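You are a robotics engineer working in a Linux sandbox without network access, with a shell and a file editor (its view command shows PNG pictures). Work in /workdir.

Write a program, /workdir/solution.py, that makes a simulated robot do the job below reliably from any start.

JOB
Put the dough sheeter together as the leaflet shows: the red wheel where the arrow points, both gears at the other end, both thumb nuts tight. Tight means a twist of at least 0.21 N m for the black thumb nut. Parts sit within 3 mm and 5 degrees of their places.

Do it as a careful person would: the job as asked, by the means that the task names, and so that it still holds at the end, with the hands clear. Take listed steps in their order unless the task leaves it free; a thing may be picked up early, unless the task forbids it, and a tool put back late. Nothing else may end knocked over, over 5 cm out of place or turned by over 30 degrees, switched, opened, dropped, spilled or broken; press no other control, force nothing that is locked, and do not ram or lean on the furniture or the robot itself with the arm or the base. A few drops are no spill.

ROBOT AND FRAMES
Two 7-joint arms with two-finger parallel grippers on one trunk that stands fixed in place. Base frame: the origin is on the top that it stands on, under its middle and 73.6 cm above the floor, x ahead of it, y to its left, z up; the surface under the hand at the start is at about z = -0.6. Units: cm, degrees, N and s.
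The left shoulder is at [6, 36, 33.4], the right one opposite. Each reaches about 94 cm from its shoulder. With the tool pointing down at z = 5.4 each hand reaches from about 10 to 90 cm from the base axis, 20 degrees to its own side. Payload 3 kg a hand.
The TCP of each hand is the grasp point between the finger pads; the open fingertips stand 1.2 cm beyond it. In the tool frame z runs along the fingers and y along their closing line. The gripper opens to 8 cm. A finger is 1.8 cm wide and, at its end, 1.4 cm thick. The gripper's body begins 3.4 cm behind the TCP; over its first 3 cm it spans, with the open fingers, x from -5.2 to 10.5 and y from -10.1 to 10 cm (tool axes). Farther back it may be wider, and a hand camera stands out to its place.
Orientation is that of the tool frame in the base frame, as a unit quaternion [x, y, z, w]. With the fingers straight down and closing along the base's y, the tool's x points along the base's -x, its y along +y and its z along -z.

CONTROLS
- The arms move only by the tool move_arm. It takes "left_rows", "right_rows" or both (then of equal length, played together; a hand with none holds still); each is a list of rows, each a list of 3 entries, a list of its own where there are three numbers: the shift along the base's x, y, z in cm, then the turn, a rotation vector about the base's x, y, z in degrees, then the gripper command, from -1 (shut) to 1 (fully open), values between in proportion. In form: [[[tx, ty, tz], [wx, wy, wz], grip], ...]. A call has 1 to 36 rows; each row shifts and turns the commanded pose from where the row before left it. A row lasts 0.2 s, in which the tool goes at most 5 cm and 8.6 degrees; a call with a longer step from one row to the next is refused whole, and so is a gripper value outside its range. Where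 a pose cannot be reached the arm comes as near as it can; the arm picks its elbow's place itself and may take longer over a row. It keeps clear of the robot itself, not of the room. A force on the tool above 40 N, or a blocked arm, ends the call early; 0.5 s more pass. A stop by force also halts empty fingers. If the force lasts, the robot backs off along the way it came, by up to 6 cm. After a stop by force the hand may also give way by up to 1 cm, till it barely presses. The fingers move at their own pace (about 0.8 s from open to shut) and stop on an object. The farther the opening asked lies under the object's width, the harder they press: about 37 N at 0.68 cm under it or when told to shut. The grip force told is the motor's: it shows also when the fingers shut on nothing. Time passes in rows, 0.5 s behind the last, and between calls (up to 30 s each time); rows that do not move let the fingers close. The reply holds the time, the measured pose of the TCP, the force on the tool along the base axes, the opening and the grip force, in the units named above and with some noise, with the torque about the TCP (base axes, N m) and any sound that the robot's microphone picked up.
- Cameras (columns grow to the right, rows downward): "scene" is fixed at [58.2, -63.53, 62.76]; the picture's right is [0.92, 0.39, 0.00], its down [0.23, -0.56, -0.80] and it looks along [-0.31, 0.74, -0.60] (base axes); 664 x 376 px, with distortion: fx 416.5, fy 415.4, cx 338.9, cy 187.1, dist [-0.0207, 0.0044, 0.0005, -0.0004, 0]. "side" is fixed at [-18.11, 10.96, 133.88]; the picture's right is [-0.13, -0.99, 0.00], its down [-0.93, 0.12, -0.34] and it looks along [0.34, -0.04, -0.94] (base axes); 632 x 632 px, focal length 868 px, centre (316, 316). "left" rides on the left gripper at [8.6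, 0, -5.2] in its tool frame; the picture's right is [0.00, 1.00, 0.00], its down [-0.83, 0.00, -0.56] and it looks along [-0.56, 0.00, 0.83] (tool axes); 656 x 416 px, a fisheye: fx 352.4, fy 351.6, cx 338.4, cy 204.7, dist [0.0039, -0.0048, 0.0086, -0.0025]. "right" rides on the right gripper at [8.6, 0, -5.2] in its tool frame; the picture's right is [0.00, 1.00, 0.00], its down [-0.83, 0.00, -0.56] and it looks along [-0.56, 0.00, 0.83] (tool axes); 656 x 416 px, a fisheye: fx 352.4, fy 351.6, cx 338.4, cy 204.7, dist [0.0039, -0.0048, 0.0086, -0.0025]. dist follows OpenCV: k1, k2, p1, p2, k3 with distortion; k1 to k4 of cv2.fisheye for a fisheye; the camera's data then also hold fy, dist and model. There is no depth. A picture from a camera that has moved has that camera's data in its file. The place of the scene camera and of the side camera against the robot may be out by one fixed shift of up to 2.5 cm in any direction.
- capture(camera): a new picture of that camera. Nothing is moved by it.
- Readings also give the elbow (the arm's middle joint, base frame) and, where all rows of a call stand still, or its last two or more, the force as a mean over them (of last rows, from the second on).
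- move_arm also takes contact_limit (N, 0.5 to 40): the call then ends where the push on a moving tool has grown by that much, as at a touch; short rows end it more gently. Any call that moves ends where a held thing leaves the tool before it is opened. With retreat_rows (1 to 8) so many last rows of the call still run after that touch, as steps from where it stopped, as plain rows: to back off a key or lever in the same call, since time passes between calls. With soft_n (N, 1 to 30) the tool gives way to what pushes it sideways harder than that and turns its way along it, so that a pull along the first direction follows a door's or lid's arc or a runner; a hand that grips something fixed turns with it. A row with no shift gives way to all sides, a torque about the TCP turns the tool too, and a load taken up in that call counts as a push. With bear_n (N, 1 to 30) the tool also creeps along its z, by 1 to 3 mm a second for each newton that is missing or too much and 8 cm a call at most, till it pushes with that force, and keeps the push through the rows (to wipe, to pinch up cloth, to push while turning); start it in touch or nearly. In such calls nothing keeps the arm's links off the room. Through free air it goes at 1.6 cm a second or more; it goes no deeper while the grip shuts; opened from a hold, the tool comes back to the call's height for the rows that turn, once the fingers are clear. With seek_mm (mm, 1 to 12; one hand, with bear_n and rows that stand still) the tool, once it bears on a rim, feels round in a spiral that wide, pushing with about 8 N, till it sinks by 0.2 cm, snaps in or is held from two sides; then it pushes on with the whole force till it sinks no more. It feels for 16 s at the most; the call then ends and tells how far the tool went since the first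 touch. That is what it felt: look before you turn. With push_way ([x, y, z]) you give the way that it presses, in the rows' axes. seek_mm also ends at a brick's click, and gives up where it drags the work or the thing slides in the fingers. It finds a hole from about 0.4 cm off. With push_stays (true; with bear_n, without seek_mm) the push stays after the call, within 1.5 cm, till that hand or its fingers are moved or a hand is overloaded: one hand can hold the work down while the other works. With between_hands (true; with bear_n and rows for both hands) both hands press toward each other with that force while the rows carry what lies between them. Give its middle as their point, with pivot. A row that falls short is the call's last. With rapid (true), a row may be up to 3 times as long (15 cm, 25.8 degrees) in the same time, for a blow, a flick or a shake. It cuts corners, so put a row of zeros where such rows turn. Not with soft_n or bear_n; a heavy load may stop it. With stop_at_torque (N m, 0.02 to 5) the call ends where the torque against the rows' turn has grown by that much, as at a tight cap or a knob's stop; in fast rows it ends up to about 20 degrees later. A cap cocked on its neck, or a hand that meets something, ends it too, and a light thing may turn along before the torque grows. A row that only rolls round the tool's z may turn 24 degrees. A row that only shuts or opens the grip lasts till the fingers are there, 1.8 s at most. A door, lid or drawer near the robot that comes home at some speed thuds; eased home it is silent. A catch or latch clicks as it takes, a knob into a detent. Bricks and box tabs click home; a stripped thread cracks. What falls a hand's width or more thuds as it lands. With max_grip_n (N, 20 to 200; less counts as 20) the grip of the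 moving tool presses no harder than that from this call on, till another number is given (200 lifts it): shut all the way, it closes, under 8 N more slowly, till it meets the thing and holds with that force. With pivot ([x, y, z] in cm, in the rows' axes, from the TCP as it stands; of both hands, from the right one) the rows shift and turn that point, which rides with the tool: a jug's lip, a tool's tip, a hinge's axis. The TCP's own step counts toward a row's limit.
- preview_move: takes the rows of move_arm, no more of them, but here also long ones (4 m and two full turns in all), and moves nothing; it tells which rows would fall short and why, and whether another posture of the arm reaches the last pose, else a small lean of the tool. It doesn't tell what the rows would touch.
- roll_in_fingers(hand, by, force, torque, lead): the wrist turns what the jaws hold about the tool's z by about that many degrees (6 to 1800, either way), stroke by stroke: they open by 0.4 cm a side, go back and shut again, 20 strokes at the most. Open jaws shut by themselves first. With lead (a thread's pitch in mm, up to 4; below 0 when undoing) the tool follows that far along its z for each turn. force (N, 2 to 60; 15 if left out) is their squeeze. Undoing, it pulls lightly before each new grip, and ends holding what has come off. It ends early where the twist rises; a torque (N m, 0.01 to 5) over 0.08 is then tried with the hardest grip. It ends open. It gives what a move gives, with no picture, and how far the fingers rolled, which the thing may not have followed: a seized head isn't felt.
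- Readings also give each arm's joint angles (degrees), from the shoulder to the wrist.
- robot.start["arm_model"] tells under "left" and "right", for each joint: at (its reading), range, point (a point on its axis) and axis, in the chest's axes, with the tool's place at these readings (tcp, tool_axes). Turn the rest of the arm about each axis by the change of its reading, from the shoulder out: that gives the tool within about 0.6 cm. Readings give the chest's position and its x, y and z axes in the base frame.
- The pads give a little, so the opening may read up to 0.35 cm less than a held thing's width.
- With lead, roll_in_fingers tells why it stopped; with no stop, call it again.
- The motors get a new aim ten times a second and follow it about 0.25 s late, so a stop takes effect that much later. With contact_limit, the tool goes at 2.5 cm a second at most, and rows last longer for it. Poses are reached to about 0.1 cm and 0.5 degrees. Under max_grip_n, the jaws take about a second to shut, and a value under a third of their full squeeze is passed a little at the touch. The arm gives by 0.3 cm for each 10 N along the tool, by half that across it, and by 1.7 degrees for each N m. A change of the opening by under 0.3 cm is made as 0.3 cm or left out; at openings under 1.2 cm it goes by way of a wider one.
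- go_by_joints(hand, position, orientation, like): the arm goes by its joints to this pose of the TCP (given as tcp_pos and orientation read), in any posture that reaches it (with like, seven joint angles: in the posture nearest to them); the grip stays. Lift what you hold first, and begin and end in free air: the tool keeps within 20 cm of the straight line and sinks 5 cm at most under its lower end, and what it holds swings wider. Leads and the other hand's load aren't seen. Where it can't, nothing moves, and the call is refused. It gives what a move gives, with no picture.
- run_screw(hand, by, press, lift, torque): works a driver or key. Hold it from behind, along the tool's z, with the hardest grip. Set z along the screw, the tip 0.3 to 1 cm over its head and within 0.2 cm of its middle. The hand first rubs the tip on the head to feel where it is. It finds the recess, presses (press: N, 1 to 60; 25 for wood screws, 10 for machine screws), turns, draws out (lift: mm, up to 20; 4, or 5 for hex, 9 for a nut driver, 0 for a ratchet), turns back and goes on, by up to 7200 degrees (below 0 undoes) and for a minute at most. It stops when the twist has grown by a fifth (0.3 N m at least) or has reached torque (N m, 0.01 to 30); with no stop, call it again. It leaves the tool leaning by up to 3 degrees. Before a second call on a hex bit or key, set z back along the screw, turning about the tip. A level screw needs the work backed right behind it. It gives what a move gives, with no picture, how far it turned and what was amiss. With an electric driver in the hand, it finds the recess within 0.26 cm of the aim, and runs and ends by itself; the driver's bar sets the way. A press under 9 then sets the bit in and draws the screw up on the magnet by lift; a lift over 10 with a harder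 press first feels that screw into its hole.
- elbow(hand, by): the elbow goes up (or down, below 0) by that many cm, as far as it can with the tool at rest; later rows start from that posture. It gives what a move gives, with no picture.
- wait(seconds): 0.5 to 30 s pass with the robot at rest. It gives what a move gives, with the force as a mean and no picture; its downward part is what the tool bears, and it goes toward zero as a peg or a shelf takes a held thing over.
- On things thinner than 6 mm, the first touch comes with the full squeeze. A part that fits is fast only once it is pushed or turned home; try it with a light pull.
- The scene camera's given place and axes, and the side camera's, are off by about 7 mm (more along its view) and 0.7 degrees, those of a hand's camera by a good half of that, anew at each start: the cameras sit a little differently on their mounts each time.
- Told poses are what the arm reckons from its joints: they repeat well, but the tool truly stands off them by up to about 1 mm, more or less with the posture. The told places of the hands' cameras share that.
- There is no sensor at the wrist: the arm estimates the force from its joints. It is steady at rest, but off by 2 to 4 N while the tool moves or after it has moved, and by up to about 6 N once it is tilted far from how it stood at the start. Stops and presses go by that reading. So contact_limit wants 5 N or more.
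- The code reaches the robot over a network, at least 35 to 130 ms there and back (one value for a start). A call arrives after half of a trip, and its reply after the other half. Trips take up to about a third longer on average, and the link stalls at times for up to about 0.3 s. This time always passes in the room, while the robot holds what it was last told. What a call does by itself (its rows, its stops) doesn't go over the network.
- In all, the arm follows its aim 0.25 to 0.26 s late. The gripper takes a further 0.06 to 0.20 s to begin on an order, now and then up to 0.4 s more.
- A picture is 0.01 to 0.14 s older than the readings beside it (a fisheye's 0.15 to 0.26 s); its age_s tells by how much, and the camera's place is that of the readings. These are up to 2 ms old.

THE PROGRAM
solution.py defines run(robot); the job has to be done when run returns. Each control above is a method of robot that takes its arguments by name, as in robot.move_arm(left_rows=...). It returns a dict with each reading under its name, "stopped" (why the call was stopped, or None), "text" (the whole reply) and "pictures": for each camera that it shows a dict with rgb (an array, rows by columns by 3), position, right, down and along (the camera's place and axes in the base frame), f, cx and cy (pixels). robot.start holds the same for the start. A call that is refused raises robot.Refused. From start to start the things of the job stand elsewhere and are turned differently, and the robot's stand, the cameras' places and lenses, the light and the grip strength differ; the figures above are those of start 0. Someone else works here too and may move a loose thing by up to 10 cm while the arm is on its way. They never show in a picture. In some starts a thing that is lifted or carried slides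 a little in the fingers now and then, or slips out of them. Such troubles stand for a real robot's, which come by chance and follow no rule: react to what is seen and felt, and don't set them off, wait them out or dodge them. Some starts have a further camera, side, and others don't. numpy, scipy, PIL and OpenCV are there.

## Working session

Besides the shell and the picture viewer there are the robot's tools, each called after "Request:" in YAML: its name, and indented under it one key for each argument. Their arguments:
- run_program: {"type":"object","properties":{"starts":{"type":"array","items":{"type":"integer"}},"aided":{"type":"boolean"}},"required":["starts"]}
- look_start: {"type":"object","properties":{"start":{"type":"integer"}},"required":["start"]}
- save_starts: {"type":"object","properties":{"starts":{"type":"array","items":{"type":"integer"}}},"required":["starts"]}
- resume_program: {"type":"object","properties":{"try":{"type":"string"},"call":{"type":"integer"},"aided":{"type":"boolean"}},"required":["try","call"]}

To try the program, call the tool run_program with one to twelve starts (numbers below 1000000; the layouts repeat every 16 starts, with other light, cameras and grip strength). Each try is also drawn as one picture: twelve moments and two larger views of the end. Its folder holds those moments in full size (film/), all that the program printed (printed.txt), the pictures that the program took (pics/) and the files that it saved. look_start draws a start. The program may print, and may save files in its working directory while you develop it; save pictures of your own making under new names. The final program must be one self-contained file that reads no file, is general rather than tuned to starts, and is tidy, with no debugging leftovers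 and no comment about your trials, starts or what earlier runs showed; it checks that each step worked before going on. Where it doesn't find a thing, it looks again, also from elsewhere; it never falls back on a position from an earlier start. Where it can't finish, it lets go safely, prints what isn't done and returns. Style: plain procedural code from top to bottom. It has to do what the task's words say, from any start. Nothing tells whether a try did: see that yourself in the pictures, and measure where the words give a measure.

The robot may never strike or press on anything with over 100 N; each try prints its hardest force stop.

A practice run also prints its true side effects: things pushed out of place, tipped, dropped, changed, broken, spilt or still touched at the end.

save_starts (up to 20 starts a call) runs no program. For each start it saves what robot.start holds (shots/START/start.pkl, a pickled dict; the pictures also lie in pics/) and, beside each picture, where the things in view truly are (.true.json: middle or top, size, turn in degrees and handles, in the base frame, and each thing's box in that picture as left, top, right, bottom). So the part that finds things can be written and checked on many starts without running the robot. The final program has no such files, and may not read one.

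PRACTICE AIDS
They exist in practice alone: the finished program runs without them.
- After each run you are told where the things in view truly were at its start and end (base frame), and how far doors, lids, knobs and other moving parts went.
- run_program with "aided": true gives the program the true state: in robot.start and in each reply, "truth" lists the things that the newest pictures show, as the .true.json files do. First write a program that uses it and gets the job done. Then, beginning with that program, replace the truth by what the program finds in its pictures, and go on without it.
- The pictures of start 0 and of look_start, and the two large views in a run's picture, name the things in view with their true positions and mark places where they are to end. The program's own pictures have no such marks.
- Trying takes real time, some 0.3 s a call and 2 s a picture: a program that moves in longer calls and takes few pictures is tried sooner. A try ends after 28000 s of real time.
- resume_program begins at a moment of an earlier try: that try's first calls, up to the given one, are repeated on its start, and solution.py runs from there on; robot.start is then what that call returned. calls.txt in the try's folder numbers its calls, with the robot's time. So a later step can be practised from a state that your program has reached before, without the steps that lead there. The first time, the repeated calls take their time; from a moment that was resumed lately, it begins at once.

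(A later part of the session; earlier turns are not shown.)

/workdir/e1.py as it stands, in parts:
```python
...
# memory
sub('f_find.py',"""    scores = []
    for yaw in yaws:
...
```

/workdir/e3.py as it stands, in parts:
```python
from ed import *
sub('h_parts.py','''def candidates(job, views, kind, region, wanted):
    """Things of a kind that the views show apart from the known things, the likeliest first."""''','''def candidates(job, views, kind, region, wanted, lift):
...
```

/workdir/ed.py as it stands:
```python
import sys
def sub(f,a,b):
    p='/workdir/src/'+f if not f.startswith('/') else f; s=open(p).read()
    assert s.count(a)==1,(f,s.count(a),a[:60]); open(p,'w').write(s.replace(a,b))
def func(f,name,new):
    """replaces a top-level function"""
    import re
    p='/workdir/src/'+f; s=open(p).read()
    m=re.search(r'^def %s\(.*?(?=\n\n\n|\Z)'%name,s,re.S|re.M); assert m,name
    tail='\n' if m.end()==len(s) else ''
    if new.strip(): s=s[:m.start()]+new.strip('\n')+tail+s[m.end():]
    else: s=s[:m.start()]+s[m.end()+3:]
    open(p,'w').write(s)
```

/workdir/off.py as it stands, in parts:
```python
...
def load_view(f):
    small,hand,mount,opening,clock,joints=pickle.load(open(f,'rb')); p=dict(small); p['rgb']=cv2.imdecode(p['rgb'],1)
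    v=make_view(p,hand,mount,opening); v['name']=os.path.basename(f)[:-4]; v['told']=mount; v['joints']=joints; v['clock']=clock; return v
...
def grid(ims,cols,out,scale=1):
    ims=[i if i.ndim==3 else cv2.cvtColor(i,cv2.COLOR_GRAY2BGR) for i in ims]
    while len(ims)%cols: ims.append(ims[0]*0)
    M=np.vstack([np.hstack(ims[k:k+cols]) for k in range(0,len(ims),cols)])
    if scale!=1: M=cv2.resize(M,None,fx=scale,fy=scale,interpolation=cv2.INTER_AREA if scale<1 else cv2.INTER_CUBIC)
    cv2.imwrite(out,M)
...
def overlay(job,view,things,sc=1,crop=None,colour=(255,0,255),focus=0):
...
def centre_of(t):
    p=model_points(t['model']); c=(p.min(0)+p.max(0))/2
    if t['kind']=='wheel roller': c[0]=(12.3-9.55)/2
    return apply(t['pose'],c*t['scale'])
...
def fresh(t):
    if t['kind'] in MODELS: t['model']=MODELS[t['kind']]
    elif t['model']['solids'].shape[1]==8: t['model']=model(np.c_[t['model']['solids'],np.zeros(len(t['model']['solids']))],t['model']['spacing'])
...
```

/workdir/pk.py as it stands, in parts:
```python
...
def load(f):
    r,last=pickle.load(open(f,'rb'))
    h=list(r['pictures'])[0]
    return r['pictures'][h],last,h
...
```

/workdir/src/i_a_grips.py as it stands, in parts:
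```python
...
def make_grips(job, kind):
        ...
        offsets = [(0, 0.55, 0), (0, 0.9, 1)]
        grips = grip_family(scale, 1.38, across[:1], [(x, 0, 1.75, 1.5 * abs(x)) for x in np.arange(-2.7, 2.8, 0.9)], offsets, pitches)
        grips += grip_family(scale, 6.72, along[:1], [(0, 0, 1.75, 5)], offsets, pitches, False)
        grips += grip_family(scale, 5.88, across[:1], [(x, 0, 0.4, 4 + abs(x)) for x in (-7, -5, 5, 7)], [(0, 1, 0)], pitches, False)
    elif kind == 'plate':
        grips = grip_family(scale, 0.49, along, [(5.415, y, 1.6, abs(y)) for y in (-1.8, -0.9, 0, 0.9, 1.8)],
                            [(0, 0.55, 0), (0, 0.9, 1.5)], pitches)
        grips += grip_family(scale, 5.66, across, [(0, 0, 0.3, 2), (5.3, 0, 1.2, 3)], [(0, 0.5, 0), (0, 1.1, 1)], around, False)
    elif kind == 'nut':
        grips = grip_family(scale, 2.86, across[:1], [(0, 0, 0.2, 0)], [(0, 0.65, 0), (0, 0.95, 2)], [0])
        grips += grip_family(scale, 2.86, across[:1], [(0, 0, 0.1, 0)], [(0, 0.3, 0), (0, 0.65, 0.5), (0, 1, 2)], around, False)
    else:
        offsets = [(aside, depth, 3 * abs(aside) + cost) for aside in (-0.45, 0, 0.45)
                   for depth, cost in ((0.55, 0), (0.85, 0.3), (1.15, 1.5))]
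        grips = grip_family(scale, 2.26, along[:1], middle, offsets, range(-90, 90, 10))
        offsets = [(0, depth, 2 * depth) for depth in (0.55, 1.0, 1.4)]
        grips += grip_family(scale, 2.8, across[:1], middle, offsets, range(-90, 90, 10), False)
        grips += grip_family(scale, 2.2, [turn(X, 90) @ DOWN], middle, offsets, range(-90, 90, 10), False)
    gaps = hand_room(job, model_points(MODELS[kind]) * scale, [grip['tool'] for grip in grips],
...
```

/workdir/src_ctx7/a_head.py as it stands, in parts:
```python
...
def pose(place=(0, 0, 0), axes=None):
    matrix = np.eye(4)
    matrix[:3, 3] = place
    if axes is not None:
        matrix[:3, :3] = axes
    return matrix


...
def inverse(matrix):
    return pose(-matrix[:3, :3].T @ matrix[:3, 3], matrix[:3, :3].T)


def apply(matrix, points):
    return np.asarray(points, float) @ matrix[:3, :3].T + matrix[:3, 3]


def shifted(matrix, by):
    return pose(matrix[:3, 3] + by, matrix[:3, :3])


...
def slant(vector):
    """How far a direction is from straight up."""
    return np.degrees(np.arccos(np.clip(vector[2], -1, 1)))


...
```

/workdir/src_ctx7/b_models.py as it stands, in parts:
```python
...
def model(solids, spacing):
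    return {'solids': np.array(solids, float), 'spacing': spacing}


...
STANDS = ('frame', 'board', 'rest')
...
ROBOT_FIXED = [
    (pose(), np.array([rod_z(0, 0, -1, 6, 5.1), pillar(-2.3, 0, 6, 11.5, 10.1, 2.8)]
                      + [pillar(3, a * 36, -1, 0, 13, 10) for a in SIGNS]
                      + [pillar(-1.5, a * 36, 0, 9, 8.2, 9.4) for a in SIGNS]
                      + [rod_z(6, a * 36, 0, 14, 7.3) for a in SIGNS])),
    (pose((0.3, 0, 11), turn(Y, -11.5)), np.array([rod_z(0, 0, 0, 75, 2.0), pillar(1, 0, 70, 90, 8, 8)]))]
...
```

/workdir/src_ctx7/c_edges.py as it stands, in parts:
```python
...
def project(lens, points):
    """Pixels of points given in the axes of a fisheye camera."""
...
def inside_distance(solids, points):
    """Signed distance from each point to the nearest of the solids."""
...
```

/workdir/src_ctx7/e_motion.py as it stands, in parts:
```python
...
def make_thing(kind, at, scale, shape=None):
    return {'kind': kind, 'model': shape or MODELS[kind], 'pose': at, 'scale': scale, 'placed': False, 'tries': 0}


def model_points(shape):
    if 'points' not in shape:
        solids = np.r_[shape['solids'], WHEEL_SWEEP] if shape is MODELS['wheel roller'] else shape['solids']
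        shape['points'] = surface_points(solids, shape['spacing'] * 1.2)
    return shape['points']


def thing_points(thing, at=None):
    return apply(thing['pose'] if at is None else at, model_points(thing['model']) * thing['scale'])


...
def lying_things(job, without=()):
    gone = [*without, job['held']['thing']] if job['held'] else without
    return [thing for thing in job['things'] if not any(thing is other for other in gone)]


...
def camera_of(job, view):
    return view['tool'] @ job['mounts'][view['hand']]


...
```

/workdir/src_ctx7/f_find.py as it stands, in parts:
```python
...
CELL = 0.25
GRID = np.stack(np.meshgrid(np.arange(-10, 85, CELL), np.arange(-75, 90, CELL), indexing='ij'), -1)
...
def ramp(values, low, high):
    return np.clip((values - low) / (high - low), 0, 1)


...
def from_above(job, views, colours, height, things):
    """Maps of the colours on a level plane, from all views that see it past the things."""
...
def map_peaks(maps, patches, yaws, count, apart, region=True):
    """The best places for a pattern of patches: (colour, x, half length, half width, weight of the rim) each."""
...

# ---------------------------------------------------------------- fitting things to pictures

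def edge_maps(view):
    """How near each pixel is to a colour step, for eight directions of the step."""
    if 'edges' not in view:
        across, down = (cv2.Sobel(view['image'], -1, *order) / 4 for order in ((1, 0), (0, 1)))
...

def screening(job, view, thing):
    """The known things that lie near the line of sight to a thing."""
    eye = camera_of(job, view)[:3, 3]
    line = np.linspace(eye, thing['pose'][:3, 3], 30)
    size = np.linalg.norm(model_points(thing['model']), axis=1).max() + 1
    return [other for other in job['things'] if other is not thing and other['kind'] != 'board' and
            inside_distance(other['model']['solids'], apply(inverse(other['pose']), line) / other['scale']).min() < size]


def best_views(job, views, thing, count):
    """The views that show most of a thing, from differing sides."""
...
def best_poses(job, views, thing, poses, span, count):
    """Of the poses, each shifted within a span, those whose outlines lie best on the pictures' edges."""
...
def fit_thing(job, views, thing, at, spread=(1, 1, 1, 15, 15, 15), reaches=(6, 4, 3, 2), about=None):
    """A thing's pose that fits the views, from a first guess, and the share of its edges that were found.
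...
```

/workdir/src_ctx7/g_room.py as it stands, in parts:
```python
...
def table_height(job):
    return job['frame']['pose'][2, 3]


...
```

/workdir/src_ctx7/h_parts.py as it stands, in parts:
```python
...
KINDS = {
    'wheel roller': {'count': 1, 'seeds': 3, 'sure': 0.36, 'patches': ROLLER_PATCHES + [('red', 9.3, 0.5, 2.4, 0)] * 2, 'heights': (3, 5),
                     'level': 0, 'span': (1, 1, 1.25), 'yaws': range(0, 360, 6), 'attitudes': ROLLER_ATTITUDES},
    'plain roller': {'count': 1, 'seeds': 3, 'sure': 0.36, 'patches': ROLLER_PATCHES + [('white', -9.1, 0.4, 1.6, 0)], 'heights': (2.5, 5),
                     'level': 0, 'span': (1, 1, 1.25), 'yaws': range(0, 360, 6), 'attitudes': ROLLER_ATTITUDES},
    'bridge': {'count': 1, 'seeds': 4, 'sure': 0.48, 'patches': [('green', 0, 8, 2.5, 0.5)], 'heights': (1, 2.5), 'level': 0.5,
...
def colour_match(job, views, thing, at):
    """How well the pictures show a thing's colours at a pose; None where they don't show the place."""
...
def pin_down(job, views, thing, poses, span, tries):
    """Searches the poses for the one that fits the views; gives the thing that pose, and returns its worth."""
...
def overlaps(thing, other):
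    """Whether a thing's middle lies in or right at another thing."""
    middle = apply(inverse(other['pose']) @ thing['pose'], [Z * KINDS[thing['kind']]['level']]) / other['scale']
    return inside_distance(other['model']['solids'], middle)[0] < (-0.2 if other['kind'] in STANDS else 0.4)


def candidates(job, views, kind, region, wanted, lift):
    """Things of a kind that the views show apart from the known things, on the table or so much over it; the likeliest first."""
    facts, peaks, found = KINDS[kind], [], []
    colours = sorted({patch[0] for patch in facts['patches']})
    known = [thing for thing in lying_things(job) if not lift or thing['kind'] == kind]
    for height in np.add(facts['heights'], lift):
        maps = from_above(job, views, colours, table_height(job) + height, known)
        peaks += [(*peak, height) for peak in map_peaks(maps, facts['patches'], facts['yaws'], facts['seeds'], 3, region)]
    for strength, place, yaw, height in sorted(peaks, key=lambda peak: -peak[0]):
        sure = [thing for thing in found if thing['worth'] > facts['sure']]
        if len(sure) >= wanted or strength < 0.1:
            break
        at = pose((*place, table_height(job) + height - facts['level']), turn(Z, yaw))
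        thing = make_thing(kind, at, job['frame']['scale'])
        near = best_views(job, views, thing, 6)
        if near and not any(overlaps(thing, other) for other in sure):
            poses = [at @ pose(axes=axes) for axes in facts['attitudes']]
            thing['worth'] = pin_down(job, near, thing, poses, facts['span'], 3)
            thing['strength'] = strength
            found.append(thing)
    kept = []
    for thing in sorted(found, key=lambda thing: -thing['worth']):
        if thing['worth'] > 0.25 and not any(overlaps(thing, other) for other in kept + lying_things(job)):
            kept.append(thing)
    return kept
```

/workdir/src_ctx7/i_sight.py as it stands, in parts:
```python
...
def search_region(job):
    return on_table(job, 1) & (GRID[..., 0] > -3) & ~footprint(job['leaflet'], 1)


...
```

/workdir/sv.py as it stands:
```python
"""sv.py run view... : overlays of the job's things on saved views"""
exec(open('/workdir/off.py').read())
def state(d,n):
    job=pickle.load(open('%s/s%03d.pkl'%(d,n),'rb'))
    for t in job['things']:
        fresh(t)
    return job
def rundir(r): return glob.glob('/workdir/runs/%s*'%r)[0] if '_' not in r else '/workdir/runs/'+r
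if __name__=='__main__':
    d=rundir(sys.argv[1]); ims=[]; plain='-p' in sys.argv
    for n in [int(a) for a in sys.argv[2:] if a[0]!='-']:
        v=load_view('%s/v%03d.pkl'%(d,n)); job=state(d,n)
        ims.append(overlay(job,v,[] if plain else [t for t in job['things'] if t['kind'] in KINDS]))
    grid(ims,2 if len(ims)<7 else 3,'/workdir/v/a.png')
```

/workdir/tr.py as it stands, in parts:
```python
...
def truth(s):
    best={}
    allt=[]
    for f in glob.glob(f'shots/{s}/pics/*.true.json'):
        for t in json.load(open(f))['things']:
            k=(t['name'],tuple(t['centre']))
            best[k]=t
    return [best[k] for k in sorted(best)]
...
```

View /workdir/v/a.png

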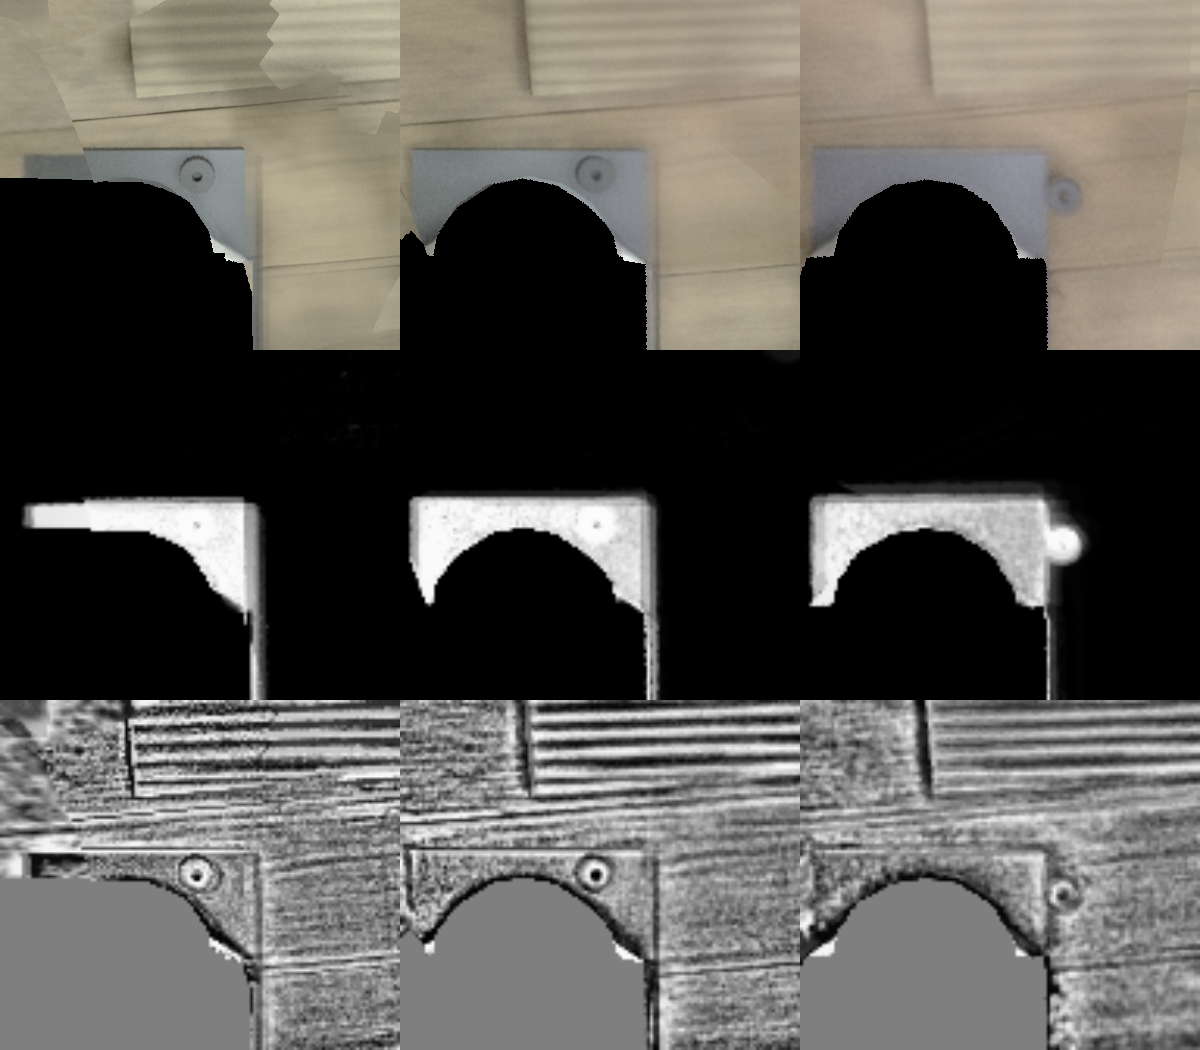

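```bash
cd /workdir && export OMP_NUM_THREADS=1 && cat > t37.py <<'E'
exec(open('/workdir/sv.py').read().split("if __name__")[0])
def eye_map(job,W,h,known):
    m=from_above(job,W,['black','grain'],h,known)
    r=np.hypot(*(np.indices((17,17))-8))*CELL/job['frame']['scale']
    hole,top,rim=(z/z.sum() for z in (r<0.4,(r>0.55)&(r<1.2),(r>1.35)&(r<1.7)))
    f=lambda k,c='grain': cv2.filter2D(m[c],-1,k)
    return m,[f(top-hole)/0.05*f(top,'black'), f(top-0.6*hole-0.4*rim)/0.04*f(top,'black'),f(top-hole)/0.05*f(top,'black')**3]
def peaks_of(b,region,n=30):
    b=b*region; out=[]
    for _ in range(n):
        c=np.unravel_index(b.argmax(),b.shape); out.append((b[c],GRID[c])); b[np.linalg.norm(GRID-GRID[c],axis=-1)<2]=-1
    return out
cases=[(d,range(1,21),None) for d in sorted(glob.glob('runs/02[01]_start*'))]+[('runs/021_start4',range(175,179),[(13.9,30.2,0)]),('runs/021_start4',range(179,191),[(13.9,30.2,0)]),('runs/021_start4',range(132,144),[(12.3,24.7,0)])]
if __name__=='__main__':
  for d,ns,T in cases:
    if not os.path.exists(d+'/c01.pkl'): continue
    job=pickle.load(open(d+'/c01.pkl','rb')) if T is None else state(d,ns[0]); [fresh(t) for t in job['things']]
    s=int(d.split('start')[1]); W=[load_view('%s/v%03d.pkl'%(d,n)) for n in ns]
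    known=[t for t in job['things'] if t['kind'] not in('nut','board','rest')]
    tl=[t['tilt'] for t in truth(s) if 'nut' in t['name']]
    T=T or [t['centre'] for t in truth(s) if 'nut' in t['name']]
    maps=np.max([eye_map(job,W,table_height(job)+h,known)[1] for h in (1.45,2.45)],0)
    line=d[5:]+' '+str(tl)
    for b in maps:
        P=peaks_of(b,search_region(job))
        line+=' |'
        for t in T:
            k=[i for i,p in enumerate(P) if np.linalg.norm(p[1]-t[:2])<0.8]
            line+=' #%d %.2f'%(k[0],P[k[0]][0]) if k else ' -------'
        line+=' f %.2f'%max(p[0] for p in P if all(np.linalg.norm(p[1]-t[:2])>0.8 for t in T))
    print(line,flush=True)
E
python3 t37.py
```

```text
020_start0 [0, 0] | #3 0.46 #0 0.68 f 0.54 | ------- #0 0.67 f 0.39 | #2 0.35 #0 0.63 f 0.37
020_start10 [0, 36] | ------- ------- f 0.87 | ------- ------- f 0.72 | ------- ------- f 0.73
020_start11 [0, 10] | #9 0.36 #0 0.62 f 0.47 | ------- #0 0.66 f 0.34 | #8 0.20 #0 0.60 f 0.36
020_start12 [0, 0] | ------- #0 0.82 f 0.50 | ------- #0 0.82 f 0.35 | #11 0.17 #0 0.74 f 0.32
020_start14 [36, 0] | #25 0.34 #1 0.50 f 0.51 | ------- #1 0.37 f 0.38 | ------- #0 0.43 f 0.32
020_start7 [0, 0] | #0 0.58 #2 0.46 f 0.51 | #1 0.44 #0 0.46 f 0.40 | #0 0.48 #1 0.39 f 0.26
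020_start8 [0, 48] | #0 0.86 ------- f 0.50 | #0 0.97 ------- f 0.39 | #0 0.83 #4 0.21 f 0.33
020_start9 [0, 0] | #0 0.94 #1 0.78 f 0.48 | #0 0.96 #1 0.67 f 0.34 | #0 0.78 #1 0.68 f 0.36
021_start0 [0, 0] | #1 0.50 #0 0.65 f 0.49 | #4 0.28 #0 0.55 f 0.38 | #1 0.42 #0 0.60 f 0.28
021_start1 [0, 0] | #1 0.40 #2 0.40 f 0.41 | #0 0.30 ------- f 0.30 | #1 0.29 #0 0.31 f 0.26
021_start11 [0, 10] | #3 0.40 #0 0.90 f 0.53 | ------- #0 0.92 f 0.40 | #1 0.38 #0 0.88 f 0.34
021_start13 [0, 0] | #1 0.46 #14 0.30 f 0.47 | #4 0.31 ------- f 0.35 | #4 0.22 #5 0.21 f 0.32
021_start14 [36, 0] | ------- #0 0.51 f 0.50 | ------- #0 0.43 f 0.36 | ------- #0 0.46 f 0.29
021_start15 [0, 0] | #1 0.85 #0 0.92 f 0.52 | #1 0.83 #0 0.87 f 0.40 | #1 0.67 #0 0.86 f 0.27
021_start2 [0, 0] | #1 0.64 #0 0.66 f 0.46 | #1 0.51 #0 0.52 f 0.35 | #1 0.59 #0 0.59 f 0.27
021_start3 [0, 0] | #1 0.71 #0 0.84 f 0.49 | #1 0.63 #0 0.75 f 0.37 | #1 0.69 #0 0.75 f 0.35
021_start4 [0, 0] | #1 0.54 #0 0.64 f 0.42 | #0 0.53 #1 0.50 f 0.32 | #1 0.47 #0 0.59 f 0.29
021_start7 [0, 0] | #2 0.44 #0 0.61 f 0.53 | #4 0.30 #0 0.51 f 0.41 | #1 0.34 #0 0.52 f 0.28
021_start4 [0, 0] | #0 0.73 f 0.49 | #0 0.80 f 0.39 | #0 0.71 f 0.31
021_start4 [0, 0] | #0 0.97 f 0.45 | #0 0.98 f 0.41 | #0 0.95 f 0.34
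021_start4 [0, 0] | #0 0.54 f 0.48 | #1 0.49 f 0.51 | #0 0.50 f 0.40
```

```bash
cd /workdir && export OMP_NUM_THREADS=1 && python3 - <<'E'
from ed import *
sub('h_parts.py','''def candidates(job''','''def nut_holes(job, views, height, known, region):
    """Seeds for nuts that don't stand out from a dark ground: black discs with a darker middle."""
    maps = from_above(job, views, ['black', 'grain'], table_height(job) + height + 0.5, known)
    radius = np.hypot(*(np.indices((11, 11)) - 5)) * CELL / job['frame']['scale']
    hole, disc = (cells / cells.sum() for cells in (radius < 0.4, (radius > 0.55) & (radius < 1.2)))
    holes = 20 * cv2.filter2D(maps['grain'], -1, disc - hole) * cv2.filter2D(maps['black'], -1, disc) ** 3
    return [(*peak, height) for peak in map_peaks({'holes': holes}, [('holes', 0, 0.1, 0.1, 0)], [0], 5, 2, region)]


def candidates(job''')
sub('h_parts.py','''    for strength, place, yaw, height in sorted(''','''    if kind == 'nut':
        peaks += [peak for height in (1, 2) for peak in nut_holes(job, views, height + lift, known, region)]
    for strength, place, yaw, height in sorted(''')
E
cat > t38.py <<'E'
exec(open('/workdir/t37.py').read().split("if __name__=='__main__':")[0])
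for d,ns,T in cases:
    if not os.path.exists(d+'/c01.pkl'): continue
    job=pickle.load(open(d+'/c01.pkl','rb')) if T is None else state(d,ns[0]); [fresh(t) for t in job['things']]
    s=int(d.split('start')[1]); W=[load_view('%s/v%03d.pkl'%(d,n)) for n in ns]
    job['things']=[t for t in job['things'] if t['kind'] not in(('nut','board','rest') if T is None else ('nut',))]
    T=T or [t['centre'] for t in truth(s) if 'nut' in t['name']]
    t0=time.process_time(); C=candidates(job,W,'nut',search_region(job),len(T),0)
    print(d[5:],'%.1fs'%(time.process_time()-t0),*['%s%.2f/%.2f/%d%s'%('+' if ok else '-',c['worth'],c['strength'],slant(c['pose'][:3,2]),'' if ok else c['pose'][:3,3].round(0)) for c in C for ok in [min(np.linalg.norm(c['pose'][:2,3]-t[:2]) for t in T)<0.7]],flush=True)
E
python3 t38.py
```

```text
020_start0 8.6s +0.53/0.83/2 +0.52/0.31/1
020_start10 2.0s +0.64/0.85/1 +0.57/0.90/32
020_start11 11.6s +0.54/0.83/12 +0.43/0.83/6 -0.30/0.25/89[ 52. -60.   3.] -0.28/0.36/88[  4. -59.   1.] -0.26/0.65/32[ 8. 27.  1.] -0.25/0.47/77[11. 42.  1.]
020_start12 2.1s +0.58/0.87/0 +0.52/0.96/2
020_start14 1.9s +0.58/0.90/2 +0.51/0.81/28
020_start7 2.0s +0.55/0.89/3 +0.53/0.88/3
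020_start8 3.1s +0.52/0.68/7 +0.49/0.87/44
020_start9 2.1s +0.67/0.88/0 +0.60/0.86/1
021_start0 2.1s +0.56/0.82/2 +0.53/0.86/0
021_start1 12.9s +0.63/0.88/0 +0.41/0.30/15 -0.28/0.44/90[74. 12.  2.]
021_start11 2.1s +0.58/0.86/9 +0.49/0.83/3
021_start13 12.0s +0.65/0.87/1 +0.39/0.85/1 -0.27/0.59/26[ 8. 27.  1.]
021_start14 12.4s +0.56/0.91/0 +0.47/0.81/36 -0.31/0.26/15[ 35. -48.   2.] -0.30/0.26/15[ 24. -49.   2.] -0.29/0.45/101[  8. -49.   2.] -0.27/0.41/17[ 29. -48.   2.] -0.27/0.51/38[16. 43.  0.] -0.27/0.43/101[  3. -50.   2.]
021_start15 2.1s +0.63/0.91/2 +0.54/0.86/1
021_start2 2.1s +0.60/0.88/2 +0.58/0.88/1
021_start3 2.4s +0.61/0.81/2 +0.57/0.69/4
021_start4 7.2s +0.58/0.91/1 -0.54/0.48/125[  0. -64.   0.] +0.48/0.64/3 -0.39/0.48/31[ -0. -62.   0.] -0.28/0.51/36[ -2. -26.   1.]
021_start7 2.0s +0.61/0.89/2 +0.56/0.92/1
021_start4 7.6s -0.45/0.16/30[57. 60.  0.] -0.41/0.13/86[38.  7.  0.] -0.40/0.16/150[54. 59.  1.] +0.38/0.70/3 -0.37/0.12/149[63. 60.  1.] -0.34/0.10/28[-3.  6.  2.] -0.34/0.23/19[29. 57.  0.] -0.34/0.22/23[33. 57.  0.] -0.33/0.17/32[51. 59.  1.] -0.32/0.13/92[41.  8.  1.] -0.29/0.79/100[15. 40.  1.] -0.29/0.54/49[10. 28.  0.] -0.27/0.36/41[-1. 26.  0.] -0.26/0.72/50[14. 37.  1.]
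021_start4 11.2s +0.43/0.89/2 -0.38/0.40/42[71. 25.  1.] -0.36/0.41/35[22. 58.  0.] -0.34/0.53/96[ 36. -12.   1.] -0.33/0.31/22[ 12. -29.   1.] -0.26/0.45/45[ 10. -28.   0.]
021_start4 10.4s -0.36/0.56/87[ 36. -12.   2.] -0.30/0.37/29[12. 42.  1.] -0.30/0.76/88[10. 44.  1.] -0.29/0.60/52[ -4. -25.   0.] -0.28/0.33/55[11. 44.  2.] -0.27/0.32/52[70. 34.  2.] -0.26/0.31/52[ 13. -29.   2.]
```

```bash
cd /workdir && export OMP_NUM_THREADS=1 && python3 - <<'E'
from ed import *
func('f_find.py','screening','''
def screening(job, view, thing):
    """The known things, and the robot's feet, that lie near the line of sight to a thing."""
    eye = camera_of(job, view)[:3, 3]
    line = np.linspace(eye, thing['pose'][:3, 3], 30)
    size = np.linalg.norm(model_points(thing['model']), axis=1).max() + 1
    return [other for other in job['things'] + [FEET] if other is not thing and other['kind'] != 'board' and
            inside_distance(other['model']['solids'], apply(inverse(other['pose']), line) / other['scale']).min() < size]
''')
sub('f_find.py','''# ---------------------------------------------------------------- fitting things to pictures
''','''# ---------------------------------------------------------------- fitting things to pictures

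FEET = make_thing('feet', pose(), 1.0, model(ROBOT_FIXED[0][1], 1.0))

''')
E
cat > t39.py <<'E'
exec(open('/workdir/t37.py').read().split("if __name__=='__main__':")[0])
ims=[]
for d,ns,T in cases[-3:]:
    job=state(d,ns[0]); W=[load_view('%s/v%03d.pkl'%(d,n)) for n in ns]
    job['things']=[t for t in job['things'] if t['kind']!='nut']
    t=make_thing('nut',pose((*T[0][:2],table_height(job)+0.75)),job['frame']['scale'])
    near=best_views(job,W,t,6)
    at,share=fit_thing(job,near,t,t['pose']); print(at[:3,3],share,colour_match(job,near,t,at),table_height(job))
    w=pin_down(job,near,t,[t['pose']@pose(axes=a) for a in KINDS['nut']['attitudes']],KINDS['nut']['span'],3); print(w,t['pose'][:3,3])
    t['pose']=at
    ims+=[overlay(job,v,[t],5,(200,200)) for v in (near*6)[:6]]+[overlay(job,v,[t],5,(200,200),colour=(0,0,0))*0+cv2.getRectSubPix(cv2.resize(bgr(v['rgb'],.7),None,fx=5,fy=5,interpolation=cv2.INTER_CUBIC),(200,200),tuple(map(float,5*project(v['lens'],apply(inverse(camera_of(job,v)),at[:3,3]))))) for v in (near*6)[:6]]
grid(ims,6,'v/a.png')
E
python3 t39.py
```

```text
[13.86 30.13  0.05] 0.43128026456094554 0.98950714 -0.663114565558013
0.42901158 [13.86 30.13  0.05]
[13.88 30.19 -0.  ] 0.4278151138943441 0.9979517 -0.663114565558013
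0.42726082 [13.88 30.19 -0.01]
[12.15 24.51 -0.41] 0.45074502542971406 0.97508025 -0.663114565558013
0.07353935892275715 [12.15 24.51 -0.41]
```

View /workdir/v/a.png

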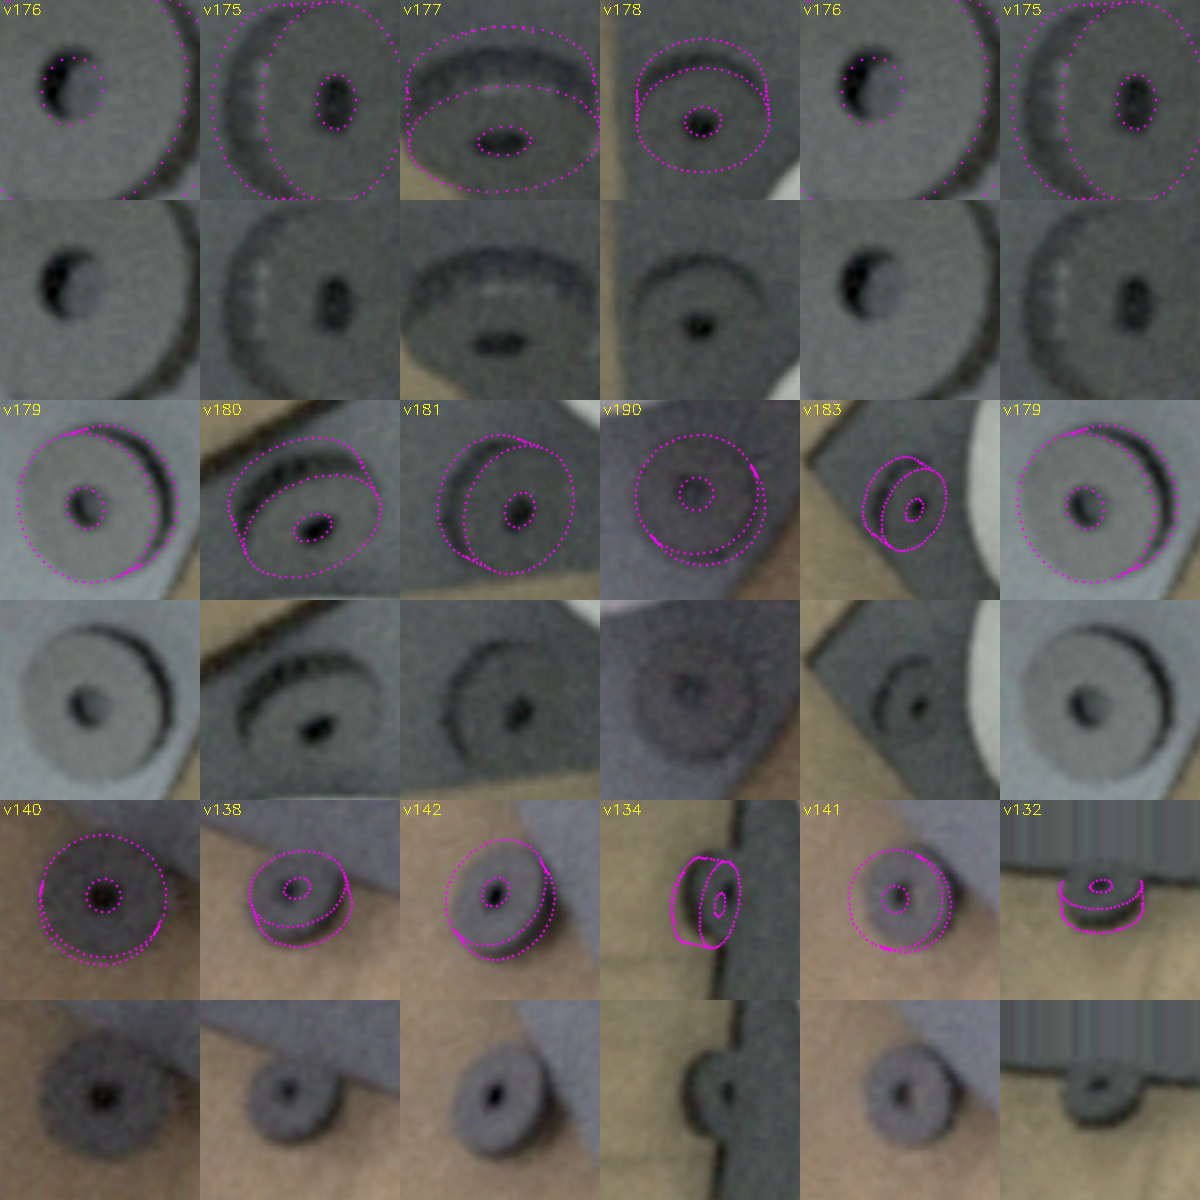

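```bash
cd /workdir && export OMP_NUM_THREADS=1 && python3 - <<'E'
from ed import *
func('h_parts.py','pin_down','''
def pin_down(job, views, thing, poses, span, tries):
    """Searches the poses for the one that fits the views; gives the thing that pose, and returns its worth."""
    best = 0, thing['pose']
    for guess in best_poses(job, views[:4], thing, poses, span, tries):
        at, share = fit_thing(job, views, thing, guess)
        sunk = table_height(job) - thing_points(thing, at)[:, 2].min()
        if sunk > 0.3:
            at, share = fit_thing(job, views, thing, shifted(at, Z * (sunk - 0.1)), (1, 1, 0.001, 0.01, 0.01, 15))
        # Shade and glint can spoil the colours, so they count for less where the edges fit well.
        match = max(colour_match(job, views, thing, at) or 0, 0.8 * ramp(share, 0.45, 0.6))
        best = max(best, (share * np.sqrt(match), at), key=lambda pair: pair[0])
    thing['pose'] = best[1]
    return best[0]
''')
E
cat > t40.py <<'E'
exec(open('/workdir/t37.py').read().split("if __name__=='__main__':")[0])
for d,ns,T0 in cases[int(sys.argv[1])::2]:
    if not os.path.exists(d+'/c01.pkl'): continue
    job=pickle.load(open(d+'/c01.pkl','rb')) if T0 is None else state(d,ns[0]); [fresh(t) for t in job['things']]
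    s=int(d.split('start')[1]); W=[load_view('%s/v%03d.pkl'%(d,n)) for n in ns]
    job['things']=[t for t in job['things'] if (t['kind'] in('frame','leaflet') if T0 is None else t['kind']!='nut')]
    for kind in KINDS if T0 is None else ['nut']:
        T=T0 or [t['centre'] for t in truth(s) if t['name']==NAMES[kind]]
        t0=time.process_time(); C=candidates(job,W,kind,search_region(job),len(T),0)
        job['things']+=C[:len(T)]
        print(kind[:5],d[5:],'%.1fs'%(time.process_time()-t0),*['%s%.2f/%.2f/%d%s'%('+' if ok else '-',c['worth'],c['strength'],slant(c['pose'][:3,2]),'' if ok else c['pose'][:3,3].round(0).astype(int)) for c in C[:len(T)+2] for ok in [min(np.linalg.norm(centre_of(c)[:2]-t[:2]) for t in T)<0.9]],flush=True)
E
python3 t40.py 0 > v/o0.txt & python3 t40.py 1 > v/o1.txt; wait; sort v/o0.txt v/o1.txt
```

```text
block 020_start0 3.1s +0.53/0.90/1 +0.51/0.83/0 +0.46/0.66/2 +0.45/0.90/2
block 020_start10 2.9s +0.54/0.85/0 +0.50/0.76/87 +0.50/0.82/1 +0.49/0.64/1
block 020_start11 6.7s +0.45/0.84/2 +0.43/0.85/0 +0.41/0.85/1 +0.34/0.85/10
block 020_start12 4.4s +0.44/0.62/4 +0.44/0.90/5 +0.42/0.85/4 +0.41/0.87/2 -0.29/0.14/46[ 23 -25   1]
block 020_start14 2.7s +0.57/0.90/0 +0.55/0.90/0 +0.54/0.79/1 +0.53/0.84/0
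block 020_start7 2.4s +0.54/0.87/1 +0.52/0.81/0 +0.51/0.70/0 +0.47/0.70/3
block 020_start8 2.8s +0.56/0.82/2 +0.54/0.84/1 +0.49/0.82/3 +0.47/0.79/30
block 020_start9 2.5s +0.54/0.75/1 +0.52/0.85/0 +0.52/0.84/0 +0.49/0.78/1
block 021_start0 3.1s +0.57/0.90/1 +0.54/0.84/1 +0.52/0.90/2 +0.45/0.66/0
block 021_start1 3.2s +0.46/0.88/1 +0.42/0.86/5 +0.40/0.78/1 +0.38/0.65/6 -0.26/0.38/102[73 11  1]
block 021_start11 6.8s +0.47/0.86/3 +0.44/0.86/1 +0.44/0.86/1 +0.38/0.87/7
block 021_start13 3.9s +0.49/0.88/4 +0.49/0.90/3 +0.45/0.91/8 +0.39/0.77/2
block 021_start14 2.7s +0.58/0.88/1 +0.55/0.79/0 +0.54/0.89/0 +0.53/0.85/0
block 021_start15 2.9s +0.58/0.85/1 +0.56/0.85/0 +0.53/0.75/1 +0.47/0.85/21
block 021_start2 2.8s +0.59/0.90/0 +0.52/0.85/2 +0.49/0.83/2 +0.49/0.86/1
block 021_start3 2.7s +0.53/0.88/1 +0.48/0.71/0 +0.48/0.86/0 +0.47/0.77/6
block 021_start4 4.4s +0.51/0.91/0 +0.49/0.89/1 +0.45/0.86/2 +0.41/0.87/4
block 021_start7 4.4s +0.55/0.88/0 +0.46/0.70/1 +0.46/0.82/3 +0.45/0.67/3
bridg 020_start0 1.5s +0.50/0.91/0
bridg 020_start10 1.7s +0.59/0.79/6
bridg 020_start11 7.0s +0.44/0.81/5
bridg 020_start12 1.5s +0.54/0.94/0
bridg 020_start14 1.5s +0.50/0.95/0
bridg 020_start7 1.4s +0.58/0.91/0
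bridg 020_start8 1.6s +0.51/0.88/7
bridg 020_start9 1.5s +0.64/0.92/0
bridg 021_start0 5.6s +0.46/0.91/0
bridg 021_start1 1.4s +0.53/0.92/0
bridg 021_start11 1.7s +0.51/0.90/6
bridg 021_start13 6.0s +0.47/0.92/1
bridg 021_start14 1.6s +0.50/0.95/0
bridg 021_start15 1.6s +0.51/0.86/6
bridg 021_start2 1.7s +0.62/0.93/0
bridg 021_start3 7.0s +0.48/0.88/0
bridg 021_start4 5.7s +0.44/0.90/0
bridg 021_start7 6.5s +0.43/0.70/1
nut 020_start0 10.4s +0.53/0.83/2 +0.52/0.31/1 -0.41/0.76/73[  9 -44   2] -0.41/0.41/59[  5 -61   1]
nut 020_start10 1.8s +0.64/0.85/1 +0.57/0.90/32
nut 020_start11 9.7s +0.54/0.83/12 -0.49/0.36/117[  5 -57   1] +0.43/0.83/6 -0.36/0.55/49[  1 -59   2]
nut 020_start12 1.8s +0.58/0.87/0 +0.52/0.96/2
nut 020_start14 1.9s +0.58/0.90/2 +0.51/0.81/28
nut 020_start7 1.7s +0.55/0.89/3 +0.53/0.88/3
nut 020_start8 1.8s +0.52/0.85/7 +0.49/0.87/44
nut 020_start9 1.9s +0.67/0.88/0 +0.60/0.86/1
nut 021_start0 1.8s +0.56/0.82/2 +0.53/0.86/0
nut 021_start1 11.3s -0.79/0.35/131[-1 48  2] +0.63/0.88/0 +0.41/0.91/15 -0.36/0.70/96[ 9 43  1]
nut 021_start11 1.9s +0.58/0.86/9 +0.49/0.83/3
nut 021_start13 14.6s +0.65/0.87/1 +0.39/0.85/1 -0.39/0.22/93[10 42  1] -0.38/0.24/36[4 3 1]
nut 021_start14 15.2s +0.56/0.91/0 +0.47/0.81/36 -0.44/0.69/25[ 7 43  1] -0.44/0.48/41[ -3 -50   1]
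nut 021_start15 1.8s +0.63/0.91/2 +0.54/0.86/1
nut 021_start2 1.8s +0.60/0.88/2 +0.58/0.88/1
nut 021_start3 2.1s +0.61/0.81/2 +0.57/0.69/4 -0.36/0.71/87[ 8 43  1]
nut 021_start4 13.5s -0.44/0.38/71[ 8 44  1] -0.43/0.76/29[10 44  0] -0.42/0.48/37[  0 -51   1]
nut 021_start4 14.0s +0.43/0.89/2 -0.40/0.41/35[21 57  0] -0.38/0.40/42[71 25  1]
nut 021_start4 3.0s +0.58/0.91/1 +0.48/0.64/3 -0.34/0.65/130[ -1 -52   1] -0.31/0.71/101[ 9 43  1]
nut 021_start4 9.3s -0.56/0.13/86[38  7  1] -0.45/0.16/30[57 60  0] +0.45/0.47/3
nut 021_start7 1.8s +0.61/0.89/2 +0.56/0.92/1
plain 020_start0 7.3s +0.36/0.69/12
plain 020_start10 4.4s +0.53/0.59/7
plain 020_start11 7.1s +0.29/0.64/5
plain 020_start12 7.1s +0.30/0.60/9
plain 020_start14 4.2s +0.43/0.65/5
plain 020_start7 4.1s +0.43/0.62/10
plain 020_start8 7.9s +0.32/0.58/0
plain 020_start9 4.2s +0.40/0.66/7
plain 021_start0 4.2s +0.47/0.72/13
plain 021_start1 7.2s +0.36/0.57/7
plain 021_start11 7.7s +0.34/0.64/9
plain 021_start13 4.2s +0.36/0.58/1
plain 021_start14 4.2s +0.42/0.66/6
plain 021_start15 7.5s +0.36/0.60/4
plain 021_start2 4.3s +0.38/0.64/13
plain 021_start3 4.2s +0.37/0.74/5
plain 021_start4 7.7s +0.35/0.67/7
plain 021_start7 7.3s +0.34/0.63/12
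plate 020_start0 1.5s +0.60/0.76/0 +0.55/0.82/0
plate 020_start10 1.4s +0.64/0.69/0 +0.62/0.70/0
plate 020_start11 5.0s +0.58/0.80/0 +0.42/0.78/1 +0.26/0.65/8
plate 020_start12 4.4s +0.49/0.79/2 +0.43/0.82/2 +0.33/0.58/10
plate 020_start14 1.3s +0.58/0.80/0 +0.54/0.83/0
plate 020_start7 1.5s +0.64/0.80/0 +0.60/0.77/0
plate 020_start8 1.4s +0.60/0.77/0 +0.56/0.77/0
plate 020_start9 1.2s +0.58/0.68/0 +0.54/0.79/0
plate 021_start0 1.5s +0.66/0.81/0 +0.65/0.77/0
plate 021_start1 4.0s +0.52/0.85/1 +0.44/0.79/0 +0.39/0.59/8
plate 021_start11 1.5s +0.58/0.80/0 +0.56/0.82/0
plate 021_start13 4.8s +0.52/0.62/0 +0.40/0.78/1 -0.37/0.53/0[18 44  0]
plate 021_start14 1.3s +0.65/0.83/0 +0.54/0.82/0
plate 021_start15 1.2s +0.64/0.76/0 +0.57/0.73/0
plate 021_start2 1.3s +0.61/0.78/0 +0.59/0.77/0
plate 021_start3 4.1s +0.55/0.73/1 +0.41/0.75/1 +0.34/0.52/9
plate 021_start4 1.7s +0.59/0.82/1 +0.46/0.77/1
plate 021_start7 1.5s +0.60/0.81/0 +0.50/0.70/0
wheel 020_start0 5.1s +0.45/0.75/7
wheel 020_start10 4.9s +0.40/0.79/4
wheel 020_start11 9.3s +0.36/0.73/3
wheel 020_start12 4.6s +0.42/0.79/2
wheel 020_start14 5.0s +0.41/0.83/20
wheel 020_start7 4.9s +0.37/0.83/16
wheel 020_start8 4.9s +0.46/0.75/7
wheel 020_start9 4.7s +0.43/0.85/3
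wheel 021_start0 4.8s +0.47/0.75/6
wheel 021_start1 9.4s +0.34/0.71/6
wheel 021_start11 4.8s +0.45/0.85/7
wheel 021_start13 4.8s +0.44/0.75/10
wheel 021_start14 5.4s +0.41/0.85/10
wheel 021_start15 4.7s +0.43/0.87/11
wheel 021_start2 5.3s +0.40/0.74/9
wheel 021_start3 4.8s +0.50/0.78/15
wheel 021_start4 4.7s +0.37/0.85/6
wheel 021_start7 5.0s +0.38/0.87/8
```

```bash
cd /workdir && export OMP_NUM_THREADS=1 && python3 - <<'E'
from ed import *
sub('h_parts.py',"""        # Shade and glint can spoil the colours, so they count for less where the edges fit well.
        match = max(colour_match(job, views, thing, at) or 0, 0.8 * ramp(share, 0.45, 0.6))
        best = max(best, (share * np.sqrt(match), at), key=lambda pair: pair[0])
""","""        match = colour_match(job, views, thing, at)
        if match is not None:
            # Shade and glint can spoil the colours, so they count for less where the edges fit well.
            best = max(best, (share * np.sqrt(max(match, 0.8 * ramp(share, 0.45, 0.6))), at), key=lambda pair: pair[0])
""")
sub('h_parts.py',"""            thing['worth'] = pin_down(job, near, thing, poses, facts['span'], 3)
""","""            thing['worth'] = pin_down(job, near, thing, poses, facts['span'], 3) * np.clip(0.4 + strength, 0, 1)
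""")
sub('h_parts.py',"if near and not any(overlaps(thing, other) for other in sure):","if near and not any(overlaps(thing, other) for other in sure + [FEET]):")
sub('h_parts.py',"for other in kept + lying_things(job)):","for other in kept + lying_things(job) + [FEET]):")
sub('h_parts.py',"(-0.2 if other['kind'] in STANDS else 0.4)","(0.4 if other['kind'] in KINDS else -0.5 if other is FEET else -0.2)")
E
sed -i 's/for kind in KINDS if T0 is None else/for kind in KINDS if T0 is None else/' t40.py; python3 t38.py | cut -c1-200
```

```text
020_start0 14.9s +0.53/0.83/2 +0.47/0.63/5 -0.41/0.76/73[  9. -44.   2.] -0.33/0.52/50[  0. -60.   1.] -0.33/0.41/59[  5. -61.   1.] -0.29/0.74/90[ 8. 43.  1.]
020_start10 2.2s +0.64/0.85/1 +0.57/0.90/32
020_start11 14.9s +0.54/0.83/12 +0.43/0.83/6 -0.38/0.36/117[  5. -57.   1.] -0.34/0.55/49[  1. -59.   2.] -0.31/0.47/94[ 9. 42.  1.] -0.30/0.33/101[  9. -44.   2.] -0.26/0.36/53[ 73. -29.   1.]
020_start12 2.2s +0.58/0.87/0 +0.52/0.96/2
020_start14 2.2s +0.58/0.90/2 +0.51/0.81/28
020_start7 2.2s +0.55/0.89/3 +0.53/0.88/3
020_start8 2.4s +0.52/0.85/7 +0.49/0.87/44
020_start9 2.2s +0.67/0.88/0 +0.60/0.86/1
021_start0 2.1s +0.56/0.82/2 +0.53/0.86/0
021_start1 12.3s +0.63/0.88/0 -0.59/0.35/131[-1. 48.  2.] +0.41/0.91/15 -0.36/0.70/96[ 9. 43.  1.] -0.28/0.65/102[  8. -43.   1.] -0.27/0.44/53[75. 12.  1.] -0.26/0.55/10[  2. -69.   1.] -0.25/0.64/53
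021_start11 2.1s +0.58/0.86/9 +0.49/0.83/3
021_start13 14.9s +0.65/0.87/1 +0.39/0.85/1 -0.27/0.59/26[ 8. 27.  1.]
021_start14 15.7s +0.56/0.91/0 +0.47/0.81/36 -0.44/0.69/25[ 7. 43.  1.] -0.38/0.48/41[ -3. -50.   1.] -0.36/0.45/101[  8. -49.   2.] -0.35/0.43/101[  3. -50.   2.] -0.28/0.51/120[ 13. -14.   1.] -0.28
021_start15 2.0s +0.63/0.91/2 +0.54/0.86/1
021_start2 2.1s +0.60/0.88/2 +0.58/0.88/1
021_start3 2.6s +0.61/0.81/2 +0.57/0.69/4 -0.36/0.71/87[ 8. 43.  1.]
021_start4 3.4s +0.58/0.91/1 +0.48/0.64/3 -0.34/0.65/130[ -1. -52.   1.] -0.31/0.71/101[ 9. 43.  1.] -0.30/0.69/20[  8. -27.   1.]
021_start7 2.1s +0.61/0.89/2 +0.56/0.92/1
021_start4 9.8s +0.43/0.70/2 -0.32/0.44/25[15. 57.  0.] -0.29/0.79/86[15. 41.  1.] -0.27/0.66/49[14. 35.  1.] -0.26/0.54/49[10. 28.  0.] -0.25/0.16/30[57. 60.  0.]
021_start4 13.5s +0.43/0.89/2 -0.33/0.41/35[21. 57.  0.] -0.32/0.53/96[ 36. -12.   1.] -0.30/0.53/20[ -1. -54.   0.] -0.30/0.40/42[71. 25.  1.] -0.30/0.44/35[26. 58.  0.] -0.28/0.49/25[ -1. -57.   0.]
021_start4 12.8s -0.43/0.76/29[10. 44.  0.] +0.37/0.66/15 -0.37/0.48/37[ -0. -51.   1.] -0.34/0.56/87[ 36. -12.   2.] -0.34/0.38/71[ 8. 44.  1.] -0.27/0.42/52[  0. -55.   1.] -0.26/0.60/111[ -3. -25. 
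```

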